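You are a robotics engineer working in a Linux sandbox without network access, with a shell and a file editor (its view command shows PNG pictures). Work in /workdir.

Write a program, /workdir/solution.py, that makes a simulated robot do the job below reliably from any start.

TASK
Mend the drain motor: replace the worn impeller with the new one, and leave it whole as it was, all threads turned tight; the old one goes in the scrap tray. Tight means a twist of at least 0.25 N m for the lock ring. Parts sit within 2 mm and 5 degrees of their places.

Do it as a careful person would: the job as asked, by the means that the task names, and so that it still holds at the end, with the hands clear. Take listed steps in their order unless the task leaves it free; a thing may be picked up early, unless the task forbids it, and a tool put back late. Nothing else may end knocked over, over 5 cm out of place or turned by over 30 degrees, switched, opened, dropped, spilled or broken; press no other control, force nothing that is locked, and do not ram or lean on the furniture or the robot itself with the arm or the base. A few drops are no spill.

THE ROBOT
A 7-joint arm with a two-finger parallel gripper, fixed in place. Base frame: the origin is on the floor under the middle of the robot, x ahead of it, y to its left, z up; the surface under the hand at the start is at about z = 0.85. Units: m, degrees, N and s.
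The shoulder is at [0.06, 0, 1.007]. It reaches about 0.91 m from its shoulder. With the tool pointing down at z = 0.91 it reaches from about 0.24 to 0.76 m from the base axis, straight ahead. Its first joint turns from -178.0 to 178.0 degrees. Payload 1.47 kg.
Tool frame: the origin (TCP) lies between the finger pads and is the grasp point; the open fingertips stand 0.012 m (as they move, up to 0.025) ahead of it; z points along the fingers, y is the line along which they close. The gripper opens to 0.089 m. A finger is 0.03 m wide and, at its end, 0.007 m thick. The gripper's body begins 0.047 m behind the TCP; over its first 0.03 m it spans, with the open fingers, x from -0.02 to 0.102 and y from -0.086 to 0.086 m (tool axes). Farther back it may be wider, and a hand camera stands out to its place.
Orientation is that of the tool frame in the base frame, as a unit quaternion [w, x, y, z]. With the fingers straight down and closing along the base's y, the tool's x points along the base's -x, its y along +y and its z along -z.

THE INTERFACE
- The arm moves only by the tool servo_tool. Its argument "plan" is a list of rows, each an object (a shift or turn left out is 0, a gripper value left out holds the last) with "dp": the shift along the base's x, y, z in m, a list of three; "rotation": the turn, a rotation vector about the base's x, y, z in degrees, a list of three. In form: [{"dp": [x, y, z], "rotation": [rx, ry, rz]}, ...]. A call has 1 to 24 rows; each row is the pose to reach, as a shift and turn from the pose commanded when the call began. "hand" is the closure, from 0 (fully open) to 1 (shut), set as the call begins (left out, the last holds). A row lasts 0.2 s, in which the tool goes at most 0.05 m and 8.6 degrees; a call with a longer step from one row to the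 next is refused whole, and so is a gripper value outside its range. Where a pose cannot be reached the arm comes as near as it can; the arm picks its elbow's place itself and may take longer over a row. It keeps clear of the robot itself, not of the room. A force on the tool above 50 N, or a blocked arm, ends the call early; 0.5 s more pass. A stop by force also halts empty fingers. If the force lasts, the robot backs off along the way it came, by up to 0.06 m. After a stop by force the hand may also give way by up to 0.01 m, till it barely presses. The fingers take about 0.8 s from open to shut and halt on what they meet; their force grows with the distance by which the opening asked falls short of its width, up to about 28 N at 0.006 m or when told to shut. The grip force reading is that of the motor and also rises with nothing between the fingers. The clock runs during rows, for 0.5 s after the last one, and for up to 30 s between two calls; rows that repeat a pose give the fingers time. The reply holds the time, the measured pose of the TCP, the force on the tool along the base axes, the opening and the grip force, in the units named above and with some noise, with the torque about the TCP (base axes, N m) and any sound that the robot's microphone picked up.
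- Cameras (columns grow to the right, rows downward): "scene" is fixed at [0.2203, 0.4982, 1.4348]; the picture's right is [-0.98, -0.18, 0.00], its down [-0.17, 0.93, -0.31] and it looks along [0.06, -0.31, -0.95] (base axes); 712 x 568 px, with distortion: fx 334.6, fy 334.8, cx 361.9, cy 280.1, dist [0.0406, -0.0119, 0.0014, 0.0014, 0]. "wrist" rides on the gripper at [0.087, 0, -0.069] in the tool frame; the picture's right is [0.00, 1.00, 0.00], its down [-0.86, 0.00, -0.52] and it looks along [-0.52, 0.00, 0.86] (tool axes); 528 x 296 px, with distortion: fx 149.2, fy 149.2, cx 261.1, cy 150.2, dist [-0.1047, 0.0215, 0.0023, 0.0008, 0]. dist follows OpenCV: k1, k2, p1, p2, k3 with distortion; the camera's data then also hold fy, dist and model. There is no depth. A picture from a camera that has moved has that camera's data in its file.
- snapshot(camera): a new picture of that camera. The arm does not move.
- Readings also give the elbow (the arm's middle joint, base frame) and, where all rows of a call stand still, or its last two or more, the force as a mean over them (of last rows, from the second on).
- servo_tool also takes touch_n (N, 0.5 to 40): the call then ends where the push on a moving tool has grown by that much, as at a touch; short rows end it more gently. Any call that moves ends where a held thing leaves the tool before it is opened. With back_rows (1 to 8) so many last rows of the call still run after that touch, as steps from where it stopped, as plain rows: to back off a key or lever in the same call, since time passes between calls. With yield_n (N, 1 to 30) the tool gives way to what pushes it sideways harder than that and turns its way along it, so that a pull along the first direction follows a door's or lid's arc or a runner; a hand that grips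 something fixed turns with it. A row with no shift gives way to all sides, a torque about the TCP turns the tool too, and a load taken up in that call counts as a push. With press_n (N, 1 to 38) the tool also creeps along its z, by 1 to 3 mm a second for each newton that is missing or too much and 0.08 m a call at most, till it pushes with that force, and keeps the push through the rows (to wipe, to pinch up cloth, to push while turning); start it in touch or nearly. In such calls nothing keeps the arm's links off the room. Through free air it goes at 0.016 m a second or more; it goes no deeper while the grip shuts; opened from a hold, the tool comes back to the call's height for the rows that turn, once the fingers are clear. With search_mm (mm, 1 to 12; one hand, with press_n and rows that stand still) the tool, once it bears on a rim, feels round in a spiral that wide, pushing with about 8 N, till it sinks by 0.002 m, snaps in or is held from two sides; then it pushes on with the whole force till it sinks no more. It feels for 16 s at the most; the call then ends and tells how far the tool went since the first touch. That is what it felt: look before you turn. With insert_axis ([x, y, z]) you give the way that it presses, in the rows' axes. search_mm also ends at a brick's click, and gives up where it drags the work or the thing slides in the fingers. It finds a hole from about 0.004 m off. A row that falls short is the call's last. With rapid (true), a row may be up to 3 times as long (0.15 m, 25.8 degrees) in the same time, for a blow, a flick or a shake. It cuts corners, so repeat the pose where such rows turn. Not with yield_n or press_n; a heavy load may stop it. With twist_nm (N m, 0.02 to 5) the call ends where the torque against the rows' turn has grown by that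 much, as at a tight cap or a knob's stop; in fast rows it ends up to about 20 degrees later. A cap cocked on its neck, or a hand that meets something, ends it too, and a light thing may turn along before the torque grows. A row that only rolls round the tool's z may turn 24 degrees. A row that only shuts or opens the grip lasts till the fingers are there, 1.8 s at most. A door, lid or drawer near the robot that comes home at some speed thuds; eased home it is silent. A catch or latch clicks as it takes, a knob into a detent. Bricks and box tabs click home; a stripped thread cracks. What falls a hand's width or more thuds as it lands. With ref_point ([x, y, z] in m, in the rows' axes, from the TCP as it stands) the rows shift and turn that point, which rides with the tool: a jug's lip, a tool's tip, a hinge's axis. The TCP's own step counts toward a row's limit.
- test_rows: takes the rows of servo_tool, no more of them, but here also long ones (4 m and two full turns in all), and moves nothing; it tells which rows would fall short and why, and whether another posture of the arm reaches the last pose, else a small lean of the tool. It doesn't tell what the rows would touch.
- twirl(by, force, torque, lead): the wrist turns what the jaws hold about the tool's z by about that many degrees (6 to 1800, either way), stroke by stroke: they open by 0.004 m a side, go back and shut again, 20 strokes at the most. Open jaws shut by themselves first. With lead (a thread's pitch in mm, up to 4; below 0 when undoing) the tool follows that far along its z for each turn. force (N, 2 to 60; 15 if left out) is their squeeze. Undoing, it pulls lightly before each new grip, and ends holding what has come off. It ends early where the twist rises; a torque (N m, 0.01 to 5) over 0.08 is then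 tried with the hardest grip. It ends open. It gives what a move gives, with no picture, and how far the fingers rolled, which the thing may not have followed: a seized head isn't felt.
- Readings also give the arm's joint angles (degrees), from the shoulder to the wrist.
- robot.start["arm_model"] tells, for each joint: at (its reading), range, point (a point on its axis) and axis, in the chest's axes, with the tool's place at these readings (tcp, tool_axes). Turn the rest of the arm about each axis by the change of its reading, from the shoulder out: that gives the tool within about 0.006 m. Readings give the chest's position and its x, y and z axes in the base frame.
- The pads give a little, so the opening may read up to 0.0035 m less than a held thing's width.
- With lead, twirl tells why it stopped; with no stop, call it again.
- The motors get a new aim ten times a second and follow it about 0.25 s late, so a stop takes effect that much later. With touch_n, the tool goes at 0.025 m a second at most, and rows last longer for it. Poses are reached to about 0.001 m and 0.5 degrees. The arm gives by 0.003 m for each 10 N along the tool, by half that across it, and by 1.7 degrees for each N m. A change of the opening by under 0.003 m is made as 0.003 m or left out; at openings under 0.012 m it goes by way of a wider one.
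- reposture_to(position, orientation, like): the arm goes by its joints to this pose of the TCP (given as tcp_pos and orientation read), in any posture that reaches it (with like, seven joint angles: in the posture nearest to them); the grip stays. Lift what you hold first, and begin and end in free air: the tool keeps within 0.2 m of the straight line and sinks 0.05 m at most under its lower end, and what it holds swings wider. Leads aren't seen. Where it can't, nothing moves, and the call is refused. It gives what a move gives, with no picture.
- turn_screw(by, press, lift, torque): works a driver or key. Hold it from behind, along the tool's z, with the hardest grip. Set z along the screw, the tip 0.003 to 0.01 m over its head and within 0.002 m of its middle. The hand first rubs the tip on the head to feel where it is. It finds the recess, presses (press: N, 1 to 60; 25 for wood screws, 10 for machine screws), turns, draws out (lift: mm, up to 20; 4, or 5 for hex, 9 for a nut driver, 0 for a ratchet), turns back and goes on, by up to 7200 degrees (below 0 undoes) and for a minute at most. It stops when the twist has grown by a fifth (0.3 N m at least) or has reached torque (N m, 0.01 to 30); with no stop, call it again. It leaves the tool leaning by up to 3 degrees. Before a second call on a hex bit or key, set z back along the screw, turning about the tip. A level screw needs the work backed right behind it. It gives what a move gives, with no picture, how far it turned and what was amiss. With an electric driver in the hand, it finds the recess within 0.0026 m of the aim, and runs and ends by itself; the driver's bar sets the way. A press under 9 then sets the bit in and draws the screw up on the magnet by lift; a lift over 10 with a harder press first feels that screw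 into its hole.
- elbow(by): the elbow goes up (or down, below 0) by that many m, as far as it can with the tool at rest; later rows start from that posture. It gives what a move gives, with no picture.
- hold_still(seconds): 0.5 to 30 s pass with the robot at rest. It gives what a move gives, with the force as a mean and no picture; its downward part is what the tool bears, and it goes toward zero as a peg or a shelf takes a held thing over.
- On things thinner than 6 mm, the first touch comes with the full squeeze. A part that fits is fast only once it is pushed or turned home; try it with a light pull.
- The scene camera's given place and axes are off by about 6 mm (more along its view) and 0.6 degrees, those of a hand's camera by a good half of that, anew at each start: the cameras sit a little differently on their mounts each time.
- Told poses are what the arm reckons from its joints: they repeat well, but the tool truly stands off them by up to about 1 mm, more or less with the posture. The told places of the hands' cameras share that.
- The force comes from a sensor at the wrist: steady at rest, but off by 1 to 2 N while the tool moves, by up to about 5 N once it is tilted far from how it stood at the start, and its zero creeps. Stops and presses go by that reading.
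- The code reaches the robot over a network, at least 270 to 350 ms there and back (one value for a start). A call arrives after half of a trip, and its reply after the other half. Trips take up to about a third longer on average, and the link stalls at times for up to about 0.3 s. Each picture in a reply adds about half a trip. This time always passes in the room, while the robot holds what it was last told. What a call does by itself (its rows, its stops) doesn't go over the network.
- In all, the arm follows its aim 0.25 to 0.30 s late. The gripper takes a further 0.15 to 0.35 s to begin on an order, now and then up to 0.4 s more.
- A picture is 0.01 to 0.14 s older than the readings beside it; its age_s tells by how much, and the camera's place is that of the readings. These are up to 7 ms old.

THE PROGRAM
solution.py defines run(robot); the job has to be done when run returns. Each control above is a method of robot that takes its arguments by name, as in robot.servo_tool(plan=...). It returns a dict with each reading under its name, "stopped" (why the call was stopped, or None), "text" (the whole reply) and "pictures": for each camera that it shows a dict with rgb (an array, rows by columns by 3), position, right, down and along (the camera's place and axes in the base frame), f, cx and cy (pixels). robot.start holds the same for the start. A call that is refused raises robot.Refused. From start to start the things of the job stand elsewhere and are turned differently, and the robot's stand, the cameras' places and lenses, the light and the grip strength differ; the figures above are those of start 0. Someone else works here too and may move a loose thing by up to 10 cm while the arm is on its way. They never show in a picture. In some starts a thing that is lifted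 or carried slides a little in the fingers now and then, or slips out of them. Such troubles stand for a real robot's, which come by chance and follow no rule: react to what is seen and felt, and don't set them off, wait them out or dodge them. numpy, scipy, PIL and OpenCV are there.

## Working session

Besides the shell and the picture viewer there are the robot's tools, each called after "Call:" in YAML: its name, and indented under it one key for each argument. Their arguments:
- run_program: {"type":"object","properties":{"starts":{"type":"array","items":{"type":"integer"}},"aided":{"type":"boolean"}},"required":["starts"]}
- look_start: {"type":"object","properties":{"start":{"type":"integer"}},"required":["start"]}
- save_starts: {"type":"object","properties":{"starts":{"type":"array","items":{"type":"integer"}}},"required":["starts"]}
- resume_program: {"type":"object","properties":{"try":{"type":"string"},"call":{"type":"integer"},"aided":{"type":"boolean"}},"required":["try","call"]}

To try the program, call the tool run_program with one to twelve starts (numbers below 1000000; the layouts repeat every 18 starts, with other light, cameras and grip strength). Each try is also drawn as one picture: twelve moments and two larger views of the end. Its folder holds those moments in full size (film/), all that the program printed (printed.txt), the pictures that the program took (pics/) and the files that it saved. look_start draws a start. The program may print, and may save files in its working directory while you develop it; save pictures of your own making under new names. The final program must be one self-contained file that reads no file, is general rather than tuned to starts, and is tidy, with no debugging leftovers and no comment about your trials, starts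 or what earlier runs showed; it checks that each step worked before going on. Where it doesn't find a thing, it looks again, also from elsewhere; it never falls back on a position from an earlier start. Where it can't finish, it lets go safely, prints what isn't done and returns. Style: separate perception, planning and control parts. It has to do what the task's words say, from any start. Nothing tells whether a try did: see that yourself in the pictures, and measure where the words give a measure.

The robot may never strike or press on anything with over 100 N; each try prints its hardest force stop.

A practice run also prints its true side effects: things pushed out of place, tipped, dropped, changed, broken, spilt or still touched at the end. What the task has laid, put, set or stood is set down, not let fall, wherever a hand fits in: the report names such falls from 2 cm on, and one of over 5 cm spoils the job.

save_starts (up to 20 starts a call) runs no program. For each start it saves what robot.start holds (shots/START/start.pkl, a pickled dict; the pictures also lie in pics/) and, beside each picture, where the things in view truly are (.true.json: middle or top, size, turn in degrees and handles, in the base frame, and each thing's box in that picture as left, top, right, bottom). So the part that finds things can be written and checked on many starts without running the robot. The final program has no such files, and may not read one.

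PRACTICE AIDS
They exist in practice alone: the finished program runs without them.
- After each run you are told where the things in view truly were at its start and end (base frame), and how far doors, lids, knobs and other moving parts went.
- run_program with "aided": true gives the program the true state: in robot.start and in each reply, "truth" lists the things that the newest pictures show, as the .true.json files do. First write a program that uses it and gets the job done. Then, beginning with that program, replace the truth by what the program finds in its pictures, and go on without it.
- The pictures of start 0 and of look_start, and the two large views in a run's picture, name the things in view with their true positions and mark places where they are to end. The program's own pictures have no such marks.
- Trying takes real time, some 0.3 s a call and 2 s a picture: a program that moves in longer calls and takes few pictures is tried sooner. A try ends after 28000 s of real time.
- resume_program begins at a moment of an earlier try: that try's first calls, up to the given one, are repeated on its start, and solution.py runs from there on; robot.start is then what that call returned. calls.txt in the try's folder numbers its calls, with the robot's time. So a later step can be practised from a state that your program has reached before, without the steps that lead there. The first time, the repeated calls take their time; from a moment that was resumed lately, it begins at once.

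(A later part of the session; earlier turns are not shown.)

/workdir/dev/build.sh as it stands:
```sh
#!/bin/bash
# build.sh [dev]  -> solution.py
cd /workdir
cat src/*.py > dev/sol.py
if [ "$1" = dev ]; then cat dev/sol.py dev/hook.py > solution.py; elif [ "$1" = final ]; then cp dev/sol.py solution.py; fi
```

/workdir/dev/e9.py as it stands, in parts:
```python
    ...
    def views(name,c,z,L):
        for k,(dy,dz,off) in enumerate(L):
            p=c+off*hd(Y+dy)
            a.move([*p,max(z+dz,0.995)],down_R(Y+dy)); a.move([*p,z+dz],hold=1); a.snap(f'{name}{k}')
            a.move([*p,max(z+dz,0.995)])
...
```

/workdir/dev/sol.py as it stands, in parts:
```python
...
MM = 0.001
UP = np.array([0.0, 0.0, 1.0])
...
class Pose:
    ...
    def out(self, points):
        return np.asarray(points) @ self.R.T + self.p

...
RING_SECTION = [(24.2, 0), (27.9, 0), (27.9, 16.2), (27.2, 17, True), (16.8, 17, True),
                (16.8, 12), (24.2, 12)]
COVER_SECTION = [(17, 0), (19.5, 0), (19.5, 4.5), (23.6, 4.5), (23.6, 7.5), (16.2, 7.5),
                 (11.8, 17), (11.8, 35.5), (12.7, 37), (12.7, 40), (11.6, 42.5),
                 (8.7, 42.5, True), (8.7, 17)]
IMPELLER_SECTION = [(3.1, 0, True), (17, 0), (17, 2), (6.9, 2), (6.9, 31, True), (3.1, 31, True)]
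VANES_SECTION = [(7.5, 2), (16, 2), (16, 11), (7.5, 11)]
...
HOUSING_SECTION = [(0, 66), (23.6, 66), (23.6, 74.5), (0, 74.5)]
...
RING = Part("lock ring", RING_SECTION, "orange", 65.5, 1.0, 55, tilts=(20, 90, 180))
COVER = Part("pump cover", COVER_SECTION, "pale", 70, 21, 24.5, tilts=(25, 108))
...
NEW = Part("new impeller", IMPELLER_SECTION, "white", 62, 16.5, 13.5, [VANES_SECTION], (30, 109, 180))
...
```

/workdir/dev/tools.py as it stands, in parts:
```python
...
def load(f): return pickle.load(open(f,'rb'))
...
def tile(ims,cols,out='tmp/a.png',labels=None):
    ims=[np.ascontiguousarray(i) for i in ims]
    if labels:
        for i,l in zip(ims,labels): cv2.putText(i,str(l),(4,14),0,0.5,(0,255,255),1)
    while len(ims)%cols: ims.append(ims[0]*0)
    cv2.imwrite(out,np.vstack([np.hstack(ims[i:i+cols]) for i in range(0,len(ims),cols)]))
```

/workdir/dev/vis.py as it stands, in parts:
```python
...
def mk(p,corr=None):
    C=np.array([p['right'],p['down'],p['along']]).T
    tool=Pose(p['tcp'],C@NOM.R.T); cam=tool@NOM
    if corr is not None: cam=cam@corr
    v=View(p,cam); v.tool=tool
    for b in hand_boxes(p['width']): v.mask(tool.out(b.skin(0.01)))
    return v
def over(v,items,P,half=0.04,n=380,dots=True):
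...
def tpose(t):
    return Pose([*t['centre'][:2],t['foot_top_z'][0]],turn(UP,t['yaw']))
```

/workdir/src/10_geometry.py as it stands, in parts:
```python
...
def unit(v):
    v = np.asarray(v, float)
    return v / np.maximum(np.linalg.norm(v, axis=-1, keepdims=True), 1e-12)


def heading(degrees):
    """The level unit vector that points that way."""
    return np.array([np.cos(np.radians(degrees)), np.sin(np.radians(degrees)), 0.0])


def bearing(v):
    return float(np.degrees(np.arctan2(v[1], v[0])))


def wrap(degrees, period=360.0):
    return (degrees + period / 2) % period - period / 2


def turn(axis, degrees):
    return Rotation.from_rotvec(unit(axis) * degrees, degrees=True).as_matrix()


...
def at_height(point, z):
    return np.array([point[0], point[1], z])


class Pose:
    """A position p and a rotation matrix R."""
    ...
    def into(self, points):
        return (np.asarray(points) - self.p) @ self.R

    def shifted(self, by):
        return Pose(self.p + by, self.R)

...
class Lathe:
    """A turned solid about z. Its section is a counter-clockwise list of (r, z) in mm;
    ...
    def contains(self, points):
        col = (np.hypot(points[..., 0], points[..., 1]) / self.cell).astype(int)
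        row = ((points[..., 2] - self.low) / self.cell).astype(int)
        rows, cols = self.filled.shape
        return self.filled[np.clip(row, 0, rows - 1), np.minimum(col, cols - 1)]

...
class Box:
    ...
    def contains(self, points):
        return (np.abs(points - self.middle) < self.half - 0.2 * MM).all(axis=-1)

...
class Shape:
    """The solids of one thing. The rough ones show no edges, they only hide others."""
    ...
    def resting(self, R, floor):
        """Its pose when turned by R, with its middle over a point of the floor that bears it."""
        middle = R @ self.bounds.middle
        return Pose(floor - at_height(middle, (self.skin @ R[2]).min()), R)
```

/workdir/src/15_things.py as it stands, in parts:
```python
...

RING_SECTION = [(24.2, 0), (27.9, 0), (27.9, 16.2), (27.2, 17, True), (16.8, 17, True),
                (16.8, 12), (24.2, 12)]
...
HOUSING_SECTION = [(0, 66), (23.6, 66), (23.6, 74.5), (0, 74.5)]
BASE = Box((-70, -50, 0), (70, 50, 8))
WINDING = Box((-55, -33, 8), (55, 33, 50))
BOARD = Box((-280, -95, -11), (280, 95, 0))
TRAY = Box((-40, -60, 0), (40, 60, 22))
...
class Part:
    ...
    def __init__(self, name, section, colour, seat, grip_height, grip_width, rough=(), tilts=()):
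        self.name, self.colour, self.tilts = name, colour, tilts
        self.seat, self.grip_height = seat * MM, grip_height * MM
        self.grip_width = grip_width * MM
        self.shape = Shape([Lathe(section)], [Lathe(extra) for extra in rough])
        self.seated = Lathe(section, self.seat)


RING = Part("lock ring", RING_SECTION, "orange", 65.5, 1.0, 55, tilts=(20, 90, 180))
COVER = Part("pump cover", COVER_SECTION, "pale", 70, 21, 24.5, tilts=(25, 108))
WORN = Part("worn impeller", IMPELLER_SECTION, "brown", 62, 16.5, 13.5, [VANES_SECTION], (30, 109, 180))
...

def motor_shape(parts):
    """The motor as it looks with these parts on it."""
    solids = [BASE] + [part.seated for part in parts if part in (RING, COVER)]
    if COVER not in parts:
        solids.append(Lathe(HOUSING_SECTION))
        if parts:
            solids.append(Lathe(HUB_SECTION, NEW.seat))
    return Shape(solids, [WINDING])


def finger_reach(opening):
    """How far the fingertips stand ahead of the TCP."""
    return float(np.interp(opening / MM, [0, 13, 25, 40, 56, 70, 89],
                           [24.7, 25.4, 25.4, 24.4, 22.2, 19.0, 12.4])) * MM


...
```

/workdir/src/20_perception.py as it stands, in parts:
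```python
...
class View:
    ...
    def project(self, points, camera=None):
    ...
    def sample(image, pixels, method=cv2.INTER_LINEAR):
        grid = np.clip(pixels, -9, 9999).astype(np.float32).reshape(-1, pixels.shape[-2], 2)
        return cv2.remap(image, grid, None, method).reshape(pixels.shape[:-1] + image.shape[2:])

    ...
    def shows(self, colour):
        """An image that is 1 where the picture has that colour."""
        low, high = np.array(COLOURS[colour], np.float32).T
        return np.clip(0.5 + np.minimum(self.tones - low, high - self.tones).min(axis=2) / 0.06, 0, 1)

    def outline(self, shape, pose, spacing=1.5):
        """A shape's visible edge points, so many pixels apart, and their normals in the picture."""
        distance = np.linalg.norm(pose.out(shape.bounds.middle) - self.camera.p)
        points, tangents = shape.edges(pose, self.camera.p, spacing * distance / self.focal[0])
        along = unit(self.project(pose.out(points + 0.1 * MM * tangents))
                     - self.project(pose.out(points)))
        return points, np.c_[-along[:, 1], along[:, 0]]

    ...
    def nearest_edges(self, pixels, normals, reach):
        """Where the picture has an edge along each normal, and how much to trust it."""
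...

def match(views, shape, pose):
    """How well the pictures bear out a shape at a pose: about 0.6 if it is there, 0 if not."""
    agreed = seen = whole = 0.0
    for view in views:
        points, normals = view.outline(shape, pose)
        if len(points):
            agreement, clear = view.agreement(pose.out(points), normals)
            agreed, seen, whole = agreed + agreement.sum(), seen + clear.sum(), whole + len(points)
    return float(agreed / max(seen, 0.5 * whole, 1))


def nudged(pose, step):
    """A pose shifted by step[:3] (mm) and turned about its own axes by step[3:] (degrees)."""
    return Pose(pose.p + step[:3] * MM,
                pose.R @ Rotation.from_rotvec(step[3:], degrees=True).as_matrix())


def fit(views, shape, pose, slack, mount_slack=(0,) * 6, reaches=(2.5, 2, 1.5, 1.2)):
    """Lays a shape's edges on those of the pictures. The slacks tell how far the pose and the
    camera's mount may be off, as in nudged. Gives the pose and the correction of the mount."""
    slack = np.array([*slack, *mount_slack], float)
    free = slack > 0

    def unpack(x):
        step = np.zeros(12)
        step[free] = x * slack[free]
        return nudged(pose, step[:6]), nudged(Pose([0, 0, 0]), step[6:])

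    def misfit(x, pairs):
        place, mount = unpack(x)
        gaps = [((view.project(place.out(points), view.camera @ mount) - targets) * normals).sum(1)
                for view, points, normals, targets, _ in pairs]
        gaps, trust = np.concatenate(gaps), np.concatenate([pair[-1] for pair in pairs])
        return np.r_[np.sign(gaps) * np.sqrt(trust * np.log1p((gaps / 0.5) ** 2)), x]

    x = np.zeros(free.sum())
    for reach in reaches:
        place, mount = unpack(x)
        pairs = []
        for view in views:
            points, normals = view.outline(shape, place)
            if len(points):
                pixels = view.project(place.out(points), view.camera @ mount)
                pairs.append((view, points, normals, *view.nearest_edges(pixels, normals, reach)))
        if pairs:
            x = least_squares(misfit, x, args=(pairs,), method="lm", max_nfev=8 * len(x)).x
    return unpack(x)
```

View /workdir/tmp/a.png

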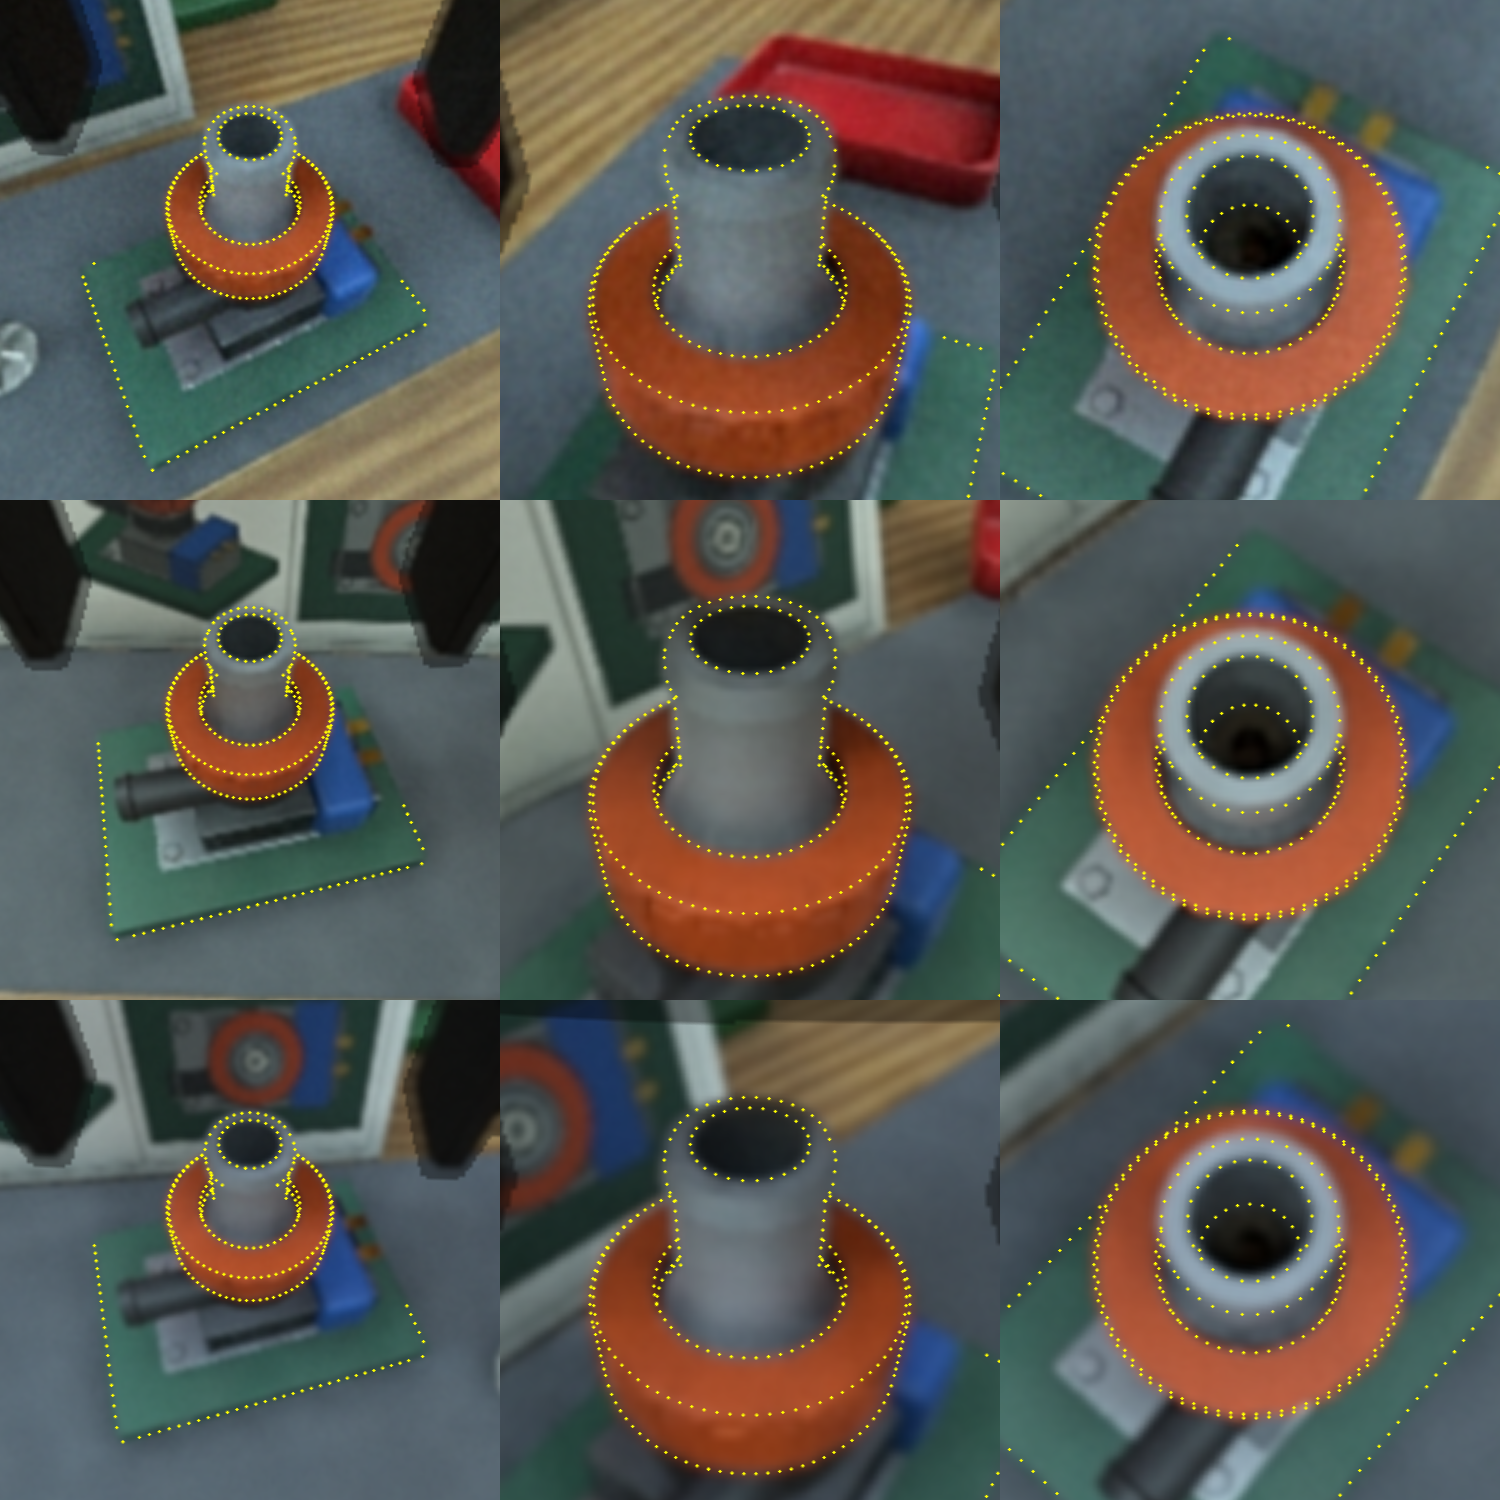

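```bash
cd /workdir; cat > tmp/t2.py <<'E'
import sys; sys.path.insert(0,'dev')
from vis import *
import scipy.sparse as sp
SEC=dict(ring=np.array([c[:2] for c in RING_SECTION],float),cover=np.array([c[:2] for c in COVER_SECTION],float),imp=np.array([c[:2] for c in IMPELLER_SECTION],float),hous=np.array([c[:2] for c in HOUSING_SECTION],float),base=np.array([[0,0],[0,8.]]))
ORI=dict(ring=RING_SECTION,cover=COVER_SECTION,imp=IMPELLER_SECTION,hous=HOUSING_SECTION)
S0={k:v.copy() for k,v in SEC.items()}
def lat(n,lift=0): return Lathe([(*c,*o[2:]) for c,o in zip(SEC[n],ORI[n])],lift)
CORR=pickle.load(open('tmp/corr.pkl','rb'))
groups=[]
for s in (1,2,5):
    for name,n,t,items,rough in [('cal',4,'drain motor body',[('ring',RING.seat),('cover',COVER.seat)],[]),('ring',3,'lock ring',[('ring',0)],[]),('cov',3,'pump cover',[('cover',0)],[]),('covon',3,'drain motor body',[('cover',COVER.seat)],[]),('new',4,'new impeller',[('imp',0)],[Lathe(VANES_SECTION)]),('shaft',3,'drain motor body',[('hous',0)],[]),('wornon',3,'drain motor body',[('imp',NEW.seat),('hous',0)],[])]:
        if s==2 and name=='new': continue
        P=[load(f'runs/012_start{s}/{name}{k}.pkl') for k in range(n)]
        pose=tpose(P[0]['truth'][t])
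        if pose.p[2]>0.855: pose.p[2]=0.861
        groups.append(dict(s=s,name=name,V=[mk(p,CORR[s][0]) for p in P],pose=pose,items=items,rough=rough,t=pose.p.copy()))
names=list(ORI); off={}; n=0
for k in names: off[k]=n; n+=SEC[k].size
mo={s:n+6*i for i,s in enumerate((1,2,5))}; n+=18
for g in groups: g['o']=n; n+=2
MT={s:np.zeros(6) for s in mo}
for it,reach in enumerate([2.5,2,1.5,1.2,1.2,1.2,1.2]):
    A=[];B=[];W=[]
    for g in groups:
        sol=[lat(a,l) for a,l in g['items']]
        for v in g['V']:
            for j,(a,l) in enumerate(g['items']):
                sh=Shape([sol[j]],[x for i,x in enumerate(sol) if i!=j]+g['rough'])
                pts,nr=v.outline(sh,g['pose']); w=g['pose'].out(pts); uv=v.project(w); tg,tr=v.nearest_edges(uv,nr,reach)
                res=((tg-uv)*nr).sum(1); J=np.zeros((len(pts),n))
                d=lambda D:((v.project(w+D*1e-4)-uv)*nr).sum(1)*10
                rad=unit(w[:,:2]-g['pose'].p[:2]); dr=d(np.c_[rad,0*res]); dz=d(UP)
                rz=np.c_[np.hypot(pts[:,0],pts[:,1]),pts[:,2]-l]/MM; C=SEC[a]; E=np.roll(C,-1,0)-C
                tt=np.clip(((rz[:,None]-C)*E).sum(2)/(E*E).sum(1),0,1); k=np.linalg.norm(C+tt[...,None]*E-rz[:,None],axis=2).argmin(1); i=np.arange(len(k)); t=tt[i,k]; k2=(k+1)%len(C)
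                for kk,ww in ((k,1-t),(k2,t)):
                    J[i,off[a]+2*kk]+=dr*ww; J[i,off[a]+2*kk+1]+=dz*ww
                J[:,g['o']]=d(np.array([1.,0,0])); J[:,g['o']+1]=d(np.array([0,1.,0]))
                for m in range(6):
                    e=np.zeros(6); e[m]=0.01; J[:,mo[g['s']]+m]=((v.project(w,v.camera@nudged(Pose([0,0,0]),e))-uv)*nr).sum(1)*100
                A.append(J);B.append(res);W.append(tr/(1+(res/0.5)**2))
    A=np.vstack(A);B=np.concatenate(B);W=np.concatenate(W)
    pr=np.full(n,1e-3); x0=np.zeros(n)
    for k in names:
        pr[off[k]:off[k]+SEC[k].size]=3; x0[off[k]:off[k]+SEC[k].size]=(S0[k]-SEC[k]).ravel()
    for k,c in (('ring',4),('cover',11),('imp',5)): pr[off[k]+2*c+1]=300
    for s in mo: pr[mo[s]:mo[s]+6]=[.02]*3+[1]*3
    x=np.linalg.solve(A.T@(A*W[:,None])+np.diag(pr),A.T@(W*B)+pr*x0)
    for k in names: SEC[k]=SEC[k]+x[off[k]:off[k]+SEC[k].size].reshape(-1,2)
    for g in groups:
        g['pose']=g['pose'].shifted(np.r_[x[g['o']:g['o']+2],0]*MM)
        for v in g['V']: v.camera=v.camera@nudged(Pose([0,0,0]),x[mo[g['s']]:mo[g['s']]+6])
    for s in mo: MT[s]+=x[mo[s]:mo[s]+6]
    print(it,np.sqrt((W*B*B).sum()/W.sum()))
for k in names: print(k,[(round(a,2),round(b,2)) for a,b in SEC[k].tolist()])
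print(MT)
for g in groups: print(g['s'],g['name'],(g['pose'].p-g['t'])[:2]/MM,g['pose'].p[:2]/MM)
ims=[over(g['V'][0],[(Shape([lat(a,l) for a,l in g['items']],g['rough']),g['pose'])],g['pose'].p+[0,0,0.015 if g['name'] in('ring','cov','new') else 0.08],0.036,380) for g in groups if g['s']!=2 and g['name']!='cal']
tile(ims,4)
E
python tmp/t2.py
```

```text
0 0.4968735664109515
1 0.3395512915810697
2 0.2911593168595143
3 0.27702556947731466
4 0.27488078917998987
5 0.2743979677152717
6 0.2709512871935377
ring [(24.56, 0.3), (28.03, 0.53), (28.03, 15.71), (27.97, 15.91), (16.76, 16.91), (17.9, 11.72), (24.2, 12.0)]
cover [(17.0, -0.0), (19.5, 0.0), (19.5, 4.5), (22.94, 5.23), (23.64, 8.35), (16.47, 7.62), (12.3, 17.18), (12.58, 35.55), (12.0, 37.1), (12.43, 40.2), (12.64, 42.63), (8.68, 42.62), (8.23, 16.91)]
imp [(2.92, -0.03), (17.07, 0.38), (17.18, 2.1), (6.61, 2.0), (6.95, 30.05), (2.96, 30.96)]
hous [(0.0, 66.0), (23.96, 66.34), (23.9, 73.77), (-0.0, 74.99)]
{1: array([-0.24, -0.53, -0.41, -0.21,  0.14,  0.14]), 2: array([ 0.36, -0.67, -0.71, -0.26, -0.13,  0.08]), 5: array([ 0.34, -1.05, -0.98, -0.48, -0.04,  0.14])}
1 cal [-0.14  1.2 ] [422.86 234.2 ]
1 ring [-0.38  0.06] [260.62 169.06]
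1 cov [-0.4   0.31] [323.6  106.31]
1 covon [-0.21  1.22] [422.79 234.22]
1 new [-1.09  0.7 ] [355.91 333.7 ]
1 shaft [-0.1   1.13] [422.9  234.13]
1 wornon [-0.22  1.23] [422.78 234.23]
2 cal [0.12 0.29] [280.12 425.29]
2 ring [ 0.27 -0.27] [117.27 361.73]
2 cov [0.43 0.43] [181.43 297.43]
2 covon [0.15 0.22] [280.15 425.22]
2 shaft [0.15 0.46] [280.15 425.46]
2 wornon [0.16 0.37] [280.16 425.37]
5 cal [-0.33  0.48] [380.67 421.48]
5 ring [-0.27  0.46] [217.73 357.46]
5 cov [-0.51  0.67] [281.49 293.67]
5 covon [-0.25  0.33] [380.75 421.33]
5 new [0.05 0.61] [433.05 296.61]
5 shaft [-0.19  0.31] [380.81 421.31]
5 wornon [-0.45  0.38] [380.55 421.38]
```

View /workdir/tmp/a.png

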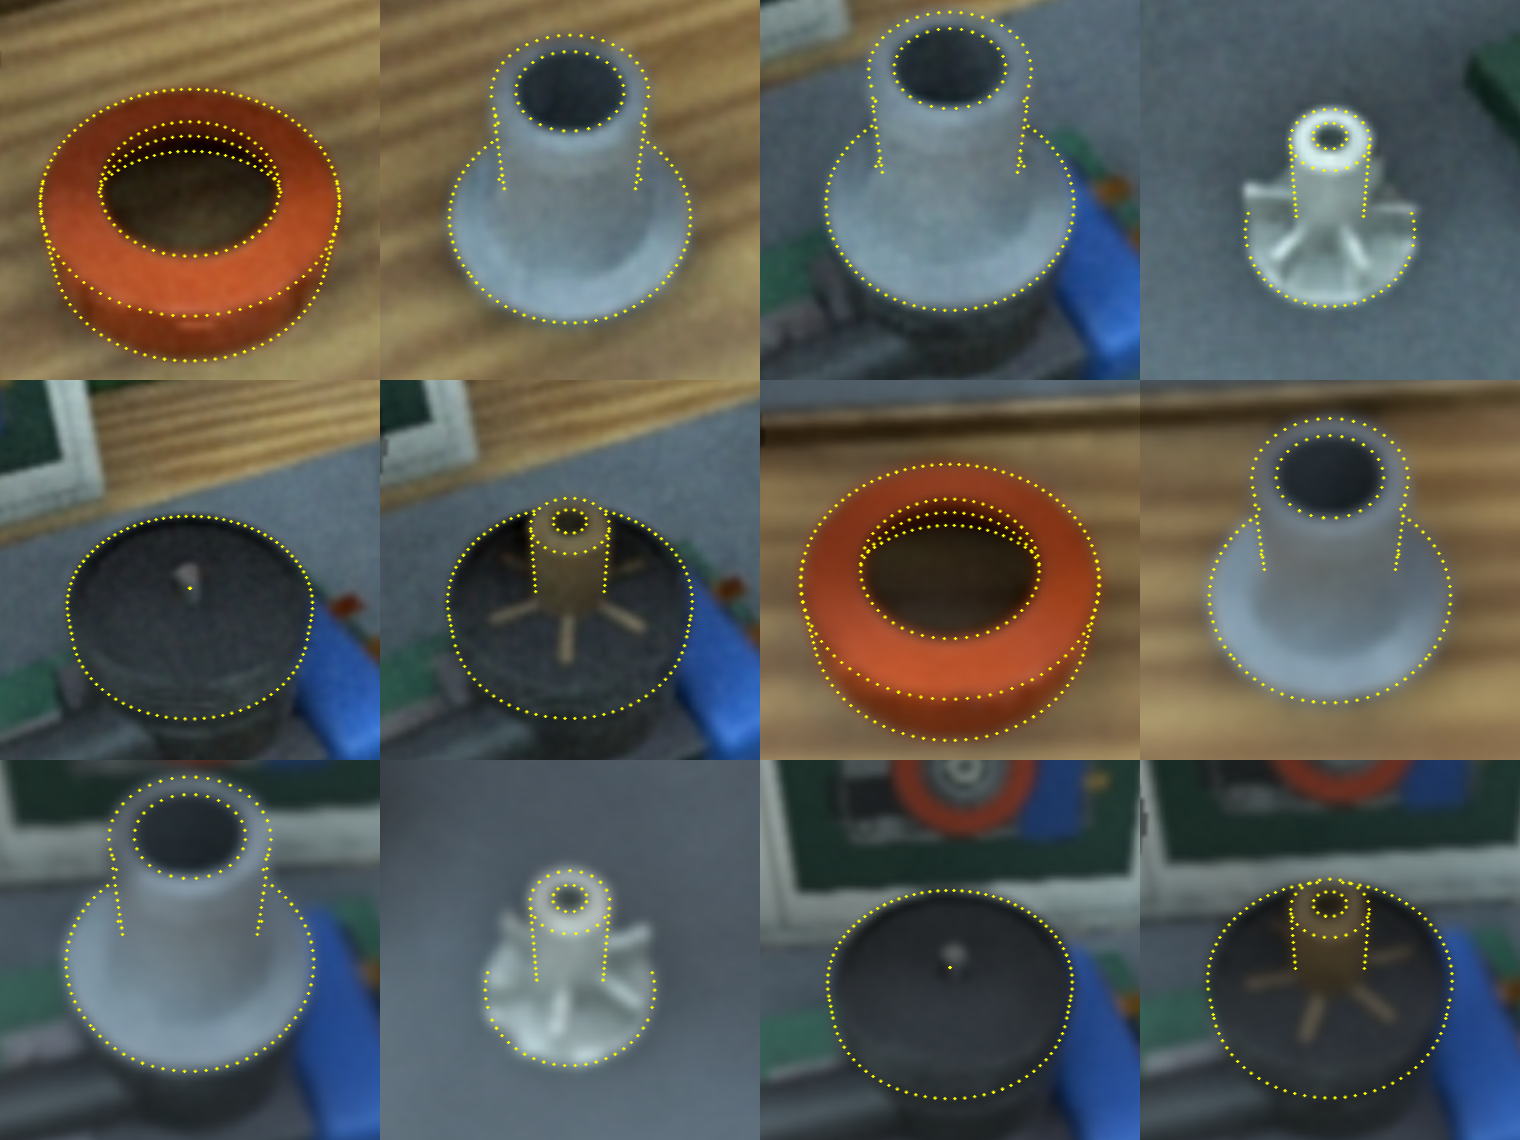

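```bash
cd /workdir; python - <<'E'
import re
s=open('src/15_things.py').read()
a=s.index('RING_SECTION ='); b=s.index('BASE = Box')
s=s[:a]+'''RING_SECTION = [(24.4, 0), (28, 0.4), (28, 15.9, True), (16.8, 16.9, True), (17.6, 12), (24.4, 12)]
COVER_SECTION = [(17, 0), (19.5, 0), (19.5, 4.5), (23, 5), (23.65, 8.3), (16.5, 8.3), (12.3, 17.2),
                 (12.55, 42.6), (8.7, 42.6, True), (8.3, 17)]
IMPELLER_SECTION = [(3, 0, True), (17.1, 0.3), (17.1, 2.1), (6.7, 2.1), (6.95, 30.1, True),
                    (3, 31, True)]
VANES_SECTION = [(7.5, 2), (16, 2), (16, 11), (7.5, 11)]
HUB_SECTION = [(3, 14), (6.8, 14), (6.95, 30.1, True), (3, 31, True)]
HOUSING_SECTION = [(0, 66.3), (23.95, 66.3), (23.9, 73.8), (0, 73.8)]
'''+s[b:]
a=s.index('def motor_shape'); b=s.index('def finger_reach')
s=s[:a]+'''def head_shape(parts):
    """The motor's round head as it looks with these parts on it."""
    if COVER in parts:
        return Shape([part.seated for part in (COVER, RING) if part in parts])
    return Shape([Lathe(HOUSING_SECTION)] + [Lathe(HUB_SECTION, part.seat) for part in parts])


def motor_shape(parts):
    return Shape([BASE] + head_shape(parts).solids, [WINDING])


'''+s[b:]
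open('src/15_things.py','w').write(s)
s=open('src/20_perception.py').read()
a=s.index('def match('); b=s.index('def nudged')
s=s[:a]+'''def sweep(views, shape, pose, shifts):
    """For each shift of a pose, how well the pictures bear out a shape there:
    about 0.7 where it is, and 0 on average elsewhere."""
    agreed, seen, whole = np.zeros(len(shifts)), np.zeros(len(shifts)), 1
    for view in views:
        points, normals = view.outline(shape, pose)
        if len(points):
            agreement, clear = view.agreement(pose.out(points) + shifts[:, None], normals)
            agreed, seen = agreed + agreement.sum(axis=1), seen + clear.sum(axis=1)
            whole += len(points)
    return agreed / np.maximum(seen, 0.5 * whole)


def match(views, shape, pose):
    return float(sweep(views, shape, pose, np.zeros((1, 3)))[0])


def square(half, step):
    """A level grid of shifts, rows by columns."""
    line = np.arange(-round(half / step), round(half / step) + 1) * step
    return np.dstack([*np.meshgrid(line, line), np.zeros((len(line),) * 2)])


def slid(views, shape, pose, shifts):
    """The pose after the best of these shifts."""
    shifts = shifts.reshape(-1, 3)
    return pose.shifted(shifts[sweep(views, shape, pose, shifts).argmax()])


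'''+s[b:]
s=s.replace('''def fit(views, shape, pose, slack, mount_slack=(0,) * 6, reaches=(2.5, 2, 1.5, 1.2)):
    """Lays a shape's edges on those of the pictures. The slacks tell how far the pose and the
    camera's mount may be off, as in nudged. Gives the pose and the correction of the mount."""''','''def fit(views, shape, pose, slack, mount_slack=(0,) * 6, hints=()):
    """Lays a shape's edges on those of the pictures. The slacks tell how far the pose and the
    camera's mount may be off, as in nudged; hints tell where each picture alone has the shape.
    Gives the pose and the correction of the mount."""''')
s=s.replace('''    for reach in reaches:
        place, mount = unpack(x)
        pairs = []
        for view in views:
            points, normals = view.outline(shape, place)
            if len(points):
                pixels = view.project(place.out(points), view.camera @ mount)
                pairs.append((view, points, normals, *view.nearest_edges(pixels, normals, reach)))
        if pairs:
            x = least_squares(misfit, x, args=(pairs,), method="lm", max_nfev=8 * len(x)).x
    return unpack(x)
''','''    for reach in (2.5, 2, 1.5, 1.2, 1.2):
        place, mount = unpack(x)
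        pairs = []
        for view, guess in zip(views, hints or [place] * len(views)):
            points, normals = view.outline(shape, guess)
            if len(points):
                pixels = view.project(guess.out(points), view.camera @ mount)
                pairs.append((view, points, normals, *view.nearest_edges(pixels, normals, reach)))
        if pairs:
            x = least_squares(misfit, x, args=(pairs, 3.0 if hints else 0.5), method="lm",
                              max_nfev=8 * len(x)).x
        hints = ()
    return unpack(x)


def chart(views, colours, points):
    """For points on a surface: 1 where they have one of the colours, -1 where not, 0 if unseen."""
    total = seen = 0.0
    for view in views:
        pixels = view.project(points)
        clear = view.sample(view.clear, pixels)
        shown = np.max([view.shows(colour) for colour in colours], axis=0)
        total, seen = total + clear * (2 * view.sample(shown, pixels) - 1), seen + clear
    return total / np.maximum(seen, 1)


def find_slab(views, slab, colours, centre, half, allowed=None):
    """Finds a flat, coloured oblong on the level of centre. Gives its pose and a score up to 1."""
    cell = slab.half[:2].max() / 50
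    points = centre + square(half + slab.radius, cell)
    values = chart(views, colours, points).astype(np.float32)
    if allowed:
        values[~allowed(points)] = -1
    inner = 2 * np.round(slab.half[:2] / cell).astype(int) + 1
    outer, middle = inner + 12, len(values) // 2
    best = -np.inf, None
    for yaw in range(0, 180, 2):
        spin = cv2.getRotationMatrix2D((middle, middle), yaw, 1)
        turned = cv2.warpAffine(values, spin, values.shape)
        inside, with_rim = (cv2.boxFilter(turned, -1, tuple(map(int, size)), normalize=False,
                                          borderType=cv2.BORDER_CONSTANT) for size in (inner, outer))
        score = (inside / inner.prod() - (with_rim - inside) / (outer.prod() - inner.prod())) / 2
        _, top, _, (col, row) = cv2.minMaxLoc(score)
        if top > best[0]:
            R = turn(UP, yaw)
            best = top, Pose(centre + R @ [col - middle, row - middle, 0] * cell, R)
    return best[1], best[0]


def colour_share(views, part, pose):
    """How much of the place where a part is thought to be has the part's colour."""
    points = pose.out(part.body)
    return float(np.mean(chart(views, [part.colour], points)) + 1) / 2


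def attitudes(part):
    """The ways in which a part may come to rest."""
    yield np.eye(3)
    for tilt in part.tilts:
        for yaw in range(0, {180: 1, 90: 180}.get(tilt, 360), 20):
            yield turn(heading(yaw), tilt)


def candidates(view, part, centre, half, floor, turns):
    """Poses in which one picture may show a part, the likeliest first. The function floor
    gives the height of what lies under a place, and NaN where the part is not to be sought."""
    tinted = cv2.GaussianBlur(view.shows(part.colour) * view.clear, (0, 0), 2.5)
    tile, found = 16 * MM, []
    for corner in (centre + square(half, 2 * tile)).reshape(-1, 3):
        step = np.linalg.norm(corner - view.camera.p) * 1.6 / view.focal[0]
        spots = corner + square(tile, step).reshape(-1, 3)
        spots[:, 2] = floor(spots)
        spots = spots[np.isfinite(spots[:, 2])]
        if len(spots):
            spots = spots[view.sample(tinted, view.project(spots + 12 * MM * UP)) > 0.15]
        for R in turns if len(spots) else ():
            pose, shifts = part.shape.resting(R, spots.mean(axis=0)), spots - spots.mean(axis=0)
            body = view.project(pose.out(part.body) + shifts[:, None])
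            scores = sweep([view], part.shape, pose, shifts)
            scores += 0.3 * view.sample(tinted, body).mean(axis=1)
            found.append((scores.max(), pose.shifted(shifts[scores.argmax()])))
    return [pose for _, pose in sorted(found, key=lambda entry: -entry[0])]


def measure(views, part, pose):
    """Settles a part's pose from pictures taken from several sides. Gives it and its score."""
    ray = unit(pose.p - views[0].camera.p)
    pose = slid(views, part.shape, pose, np.outer(np.arange(-25, 25.1, 1.5) * MM, ray))
    pose = fit(views, part.shape, pose, (5, 5, 5, 8, 8, 0))[0]
    return pose, match(views, part.shape, pose) * min(1, colour_share(views, part, pose) / 0.5)
''')
s=s.replace("def misfit(x, pairs):","def misfit(x, pairs, scale):").replace("(gaps / 0.5)","(gaps / scale)")
open('src/20_perception.py','w').write(s)
s=open('src/15_things.py').read()
s=s.replace('''        self.seated = Lathe(section, self.seat)
''','''        self.seated = Lathe(section, self.seat)
        cloud = np.random.default_rng(0).uniform(-1, 1, (3000, 3)) * self.shape.bounds.half
        cloud += self.shape.bounds.middle
        self.body = cloud[self.shape.solids[0].contains(cloud)][:40]
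''')
open('src/15_things.py','w').write(s)
E
dev/build.sh; cat > tmp/t3.py <<'E'
import sys,glob,json; sys.path.insert(0,'dev')
from vis import *
for s in range(18):
    st=load(f'shots/{s}/start.pkl'); p=dict(st['pictures']['wrist']); p['tcp']=st['tcp_pos']; p['width']=0.089
    T={t['name']:t for f in glob.glob(f'shots/{s}/pics/*.true.json') for t in json.load(open(f))['things']}
    t0=time.time(); v=mk(p)
    def err(n,q,per=180):
        if n not in T: return '-'
        t=T[n]; return f"{np.round((q.p[:2]-t['centre'][:2])/MM).astype(int)} {wrap(bearing(q.R[:,0])-t['yaw'],per):.0f}"
    b,sb=find_slab([v],BOARD,['grey','green'],at_height(st['tcp_pos'],0.861),0.5)
    if b.R[:,1]@b.p<0: b.R=b.R@turn(UP,180)
    ok=lambda P:b.into(P)[...,1]<0.10
    m,sm=find_slab([v],BASE,['green'],at_height(b.p,0.866),0.3,ok)
    tr,sr=find_slab([v],TRAY,['red'],at_height(b.p,0.875),0.33,ok)
    t1=time.time()
    def floor(P):
        q=b.into(P); z=np.where((abs(q[:,0])<.28)&(abs(q[:,1])<.095),0.861,0.85)
        return np.where((q[:,1]<0.09)&(q[:,1]>-0.2)&(abs(q[:,0])<0.33)&(np.linalg.norm((P-m.p)[:,:2],axis=1)>0.06),z,np.nan)
    C=candidates(v,NEW,at_height(b.p,0.86),0.33,floor,[np.eye(3)])
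    print(s,'board %.2f'%sb,err('drain motor board',b),'| motor %.2f'%sm,err('drain motor body',m),'| tray %.2f'%sr,err('scrap tray',tr),'| new',len(C),[(np.round((c.p[:2]-T['new impeller']['centre'][:2])/MM).astype(int).tolist(),round(match([v],NEW.shape,c),2),round(colour_share([v],NEW,c),1)) for c in C[:2]],'%.1f %.1f'%(t1-t0,time.time()-t1))
E
python tmp/t3.py
```

```text
0 board 0.59 [  2 -13] -2 | motor 0.36 [-1 -6] 0 | tray 0.89 [-1 -4] 0 | new 82 [([1, -3], 0.45, 1.0), ([1, -7], 0.44, 1.0)] 0.6 0.1
1 board 0.43 - | motor 0.31 [-6 -1] 0 | tray 0.84 [-1  1] 1 | new 81 [([-1, 4], 0.27, 1.0), ([-5, 119], 0.35, 0.6)] 0.6 0.1
2 board 0.56 - | motor 0.31 [-5  1] -1 | tray 0.74 - | new 105 [([-72, 337], 0.37, 0.9), ([-71, 345], 0.34, 0.9)] 0.6 0.1
3 board 0.62 [-32  31] -1 | motor 0.33 [-32  18] -68 | tray 0.71 - | new 100 [([-2, -3], 0.45, 1.0), ([-2, 0], 0.36, 1.0)] 0.6 0.1
4 board 0.66 [-4 -8] 1 | motor 0.32 [-4 -3] -1 | tray 0.55 [-9 -4] 1 | new 108 [([-4, -2], 0.41, 0.9), ([-50, 249], 0.34, 0.3)] 0.6 0.1
5 board 0.42 - | motor 0.41 [-9 -8] 1 | tray 0.88 [-7 -2] 0 | new 96 [([-8, -6], 0.48, 1.0), ([-8, -6], 0.42, 1.0)] 0.6 0.1
6 board 0.65 [ 8 -5] 1 | motor 0.32 [-20  21] -64 | tray 0.49 [-1  1] -3 | new 93 [([0, -5], 0.49, 1.0), ([0, -5], 0.49, 1.0)] 0.6 0.1
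7 board 0.60 [-7 10] 2 | motor 0.34 [-34   6] -65 | tray 0.67 - | new 102 [([-1, -7], 0.42, 1.0), ([-5, -2], 0.42, 1.0)] 0.6 0.1
8 board 0.64 [ 3 -5] -2 | motor 0.34 [-1 -1] -2 | tray 0.86 [-2  0] 0 | new 91 [([-5, -2], 0.5, 0.9), ([-2, -2], 0.5, 1.0)] 0.6 0.1
9 board 0.30 - | motor 0.30 [-4 -5] 1 | tray 0.90 [-1 -4] 1 | new 75 [([-1, 9], 0.37, 1.0), ([-8, 47], 0.25, 1.0)] 0.6 0.1
10 board 0.61 [-3  1] 0 | motor 0.33 [-6 -6] -2 | tray 0.82 - | new 108 [([-2, -3], 0.48, 1.0), ([-151, 338], 0.11, 0.9)] 0.6 0.1
11 board 0.59 [-7  1] -1 | motor 0.34 [-33  16] -67 | tray 0.72 - | new 121 [([-5, 0], 0.54, 1.0), ([-6, 0], 0.53, 1.0)] 0.5 0.1
12 board 0.53 - | motor 0.33 [-1 -3] 0 | tray 0.82 - | new 82 [([0, 0], 0.47, 1.0), ([-152, 357], 0.3, 0.9)] 0.5 0.1
13 board 0.69 [-4  0] -1 | motor 0.27 [-29 -11] -1 | tray 0.76 - | new 119 [([4, -2], 0.56, 1.0), ([4, -6], 0.51, 1.0)] 0.5 0.1
14 board 0.64 [ -1 -12] -2 | motor 0.34 [-3 -6] -1 | tray 0.88 [-2 -3] 1 | new 110 [([-1, -4], 0.56, 1.0), ([-119, 124], 0.35, 0.6)] 0.6 0.1
15 board 0.63 - | motor 0.38 [-8 -2] 1 | tray 0.77 - | new 102 [([84, 190], 0.34, 0.8), ([0, -3], 0.28, 0.9)] 0.8 0.2
16 board 0.59 [-66  60] 1 | motor 0.34 [-6  0] -1 | tray 0.61 - | new 95 [([-10, 2], 0.59, 1.0), ([-10, 1], 0.59, 1.0)] 0.9 0.2
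17 board 0.50 [-9  0] -1 | motor 0.34 [-6 -5] 1 | tray 0.88 [-2 -3] 1 | new 64 [([-5, -4], 0.59, 0.9), ([-6, -5], 0.5, 0.9)] 0.9 0.1
```

```bash
cd /workdir; python - <<'E'
s=open('src/20_perception.py').read()
a=s.index('def chart('); b=s.index('    if allowed:')
s=s[:a]+'''def chart(views, colours, points):
    """How much of any of these colours the pictures show at points on a surface, 0 to 1."""
    total = seen = 0.0
    for view in views:
        pixels = view.project(points)
        clear = view.sample(view.clear, pixels)
        shown = np.max([view.shows(colour) for colour in colours], axis=0)
        total, seen = total + clear * view.sample(shown, pixels), seen + clear
    return total / np.maximum(seen, 1)


def find_slab(views, slab, colours, ground, centre, half, allowed=None):
    """Finds a flat oblong of some colours on a ground of others, on the level of centre.
    Gives its pose and a score of up to 1."""
    cell = slab.half[:2].max() / 50
    points = centre + square(half + slab.radius, cell)
    values = (chart(views, colours, points) - chart(views, ground, points)).astype(np.float32)
'''+s[b:]
s=s.replace('''    points = pose.out(part.body)
    return float(np.mean(chart(views, [part.colour], points)) + 1) / 2''','''    return float(chart(views, [part.colour], pose.out(part.body)).mean())''')
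s=s.replace("values[~allowed(points)] = -1","values[~allowed(points)] = 0")
open('src/20_perception.py','w').write(s)
s=open('tmp/t3.py').read()
s=s.replace("['grey','green'],","['grey','green'],['wood'],").replace("BASE,['green'],","BASE,['green'],['grey','wood'],").replace("['red'],","['red'],['grey','wood'],")
s=s.replace("for s in range(18):","ims=[]\nfor s in range(18):")
s+='''    if s in (1,3,9,16,6,13):
        P=b.p+square(0.4,0.002); im=v.sample(v.rgb,v.project(P))[...,::-1].astype(np.uint8).copy()
        c=np.dstack([chart([v],[k],P) for k in ('grey','green','wood')]); c=(c*255).astype(np.uint8).copy()
        for q,bx in ((b,BOARD),(m,BASE),(tr,TRAY)):
            k=(q.out(bx.half*[[1,1,0],[1,-1,0],[-1,-1,0],[-1,1,0]])-P[0,0])[:,:2]/0.002
            for i in (im,c): cv2.polylines(i,[k.astype(np.int32)],True,(0,255,255),1)
        ims+=[im[::-1],c[::-1]]
tile(ims,4)
'''
open('tmp/t3.py','w').write(s)
E
dev/build.sh; python tmp/t3.py | cut -c1-80
```

```text
0 board 0.63 [  7 -14] 0 | motor 0.48 [ 0 -6] 0 | tray 0.50 [-2 -3] 0 | new 78 [
1 board 0.51 - | motor 0.42 [ 11 -16] -90 | tray 0.52 [-7 -8] 3 | new 84 [([-1, 
2 board 0.56 - | motor 0.42 [18 -4] -89 | tray 0.51 - | new 106 [([-75, 349], 0.
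3 board 0.61 [-4 -5] -1 | motor 0.41 [-8 -3] 0 | tray 0.46 - | new 96 [([-7, 1],
4 board 0.66 [-4 -8] 1 | motor 0.44 [-4 -3] -1 | tray 0.53 [-17 -27] -87 | new 1
5 board 0.47 - | motor 0.49 [-10  -7] 1 | tray 0.54 [-10  -2] 0 | new 94 [([-8, 
6 board 0.75 [ 3 -6] -1 | motor 0.46 [ 1 -5] -2 | tray 0.41 [ 8 22] -3 | new 91 
7 board 0.69 [-6 -5] 2 | motor 0.44 [-5 -4] -1 | tray 0.49 - | new 106 [([-1, -6
8 board 0.71 [ 6 -7] 0 | motor 0.47 [-1 -2] -2 | tray 0.50 [-4  2] 0 | new 92 [(
9 board 0.40 - | motor 0.41 [-3 -5] 1 | tray 0.56 [ 0 -5] -1 | new 91 [([-4, -2]
10 board 0.65 [  1 -11] 0 | motor 0.48 [-6 -6] 0 | tray 0.47 - | new 107 [([-9, 
11 board 0.60 [-3 -3] -1 | motor 0.37 [-28   8] -89 | tray 0.52 - | new 117 [([-
12 board 0.55 - | motor 0.42 [ 0 -4] 0 | tray 0.49 - | new 85 [([2, 0], 0.55, 1.
13 board 0.68 [ 0 -4] -1 | motor 0.38 [ 22 -18] 87 | tray 0.49 - | new 111 [([2,
14 board 0.68 [  3 -15] 0 | motor 0.47 [-4 -7] 1 | tray 0.51 [-5  0] 1 | new 108
15 board 0.64 - | motor 0.47 [-8 -2] 1 | tray 0.48 - | new 104 [([-7, 8], 0.27, 
16 board 0.69 [ 1 -5] -1 | motor 0.46 [-7  0] -1 | tray 0.46 - | new 93 [([-6, 0
17 board 0.53 [ 14 -24] -1 | motor 0.45 [-4 -5] 1 | tray 0.54 [-5 -2] -1 | new 6
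```

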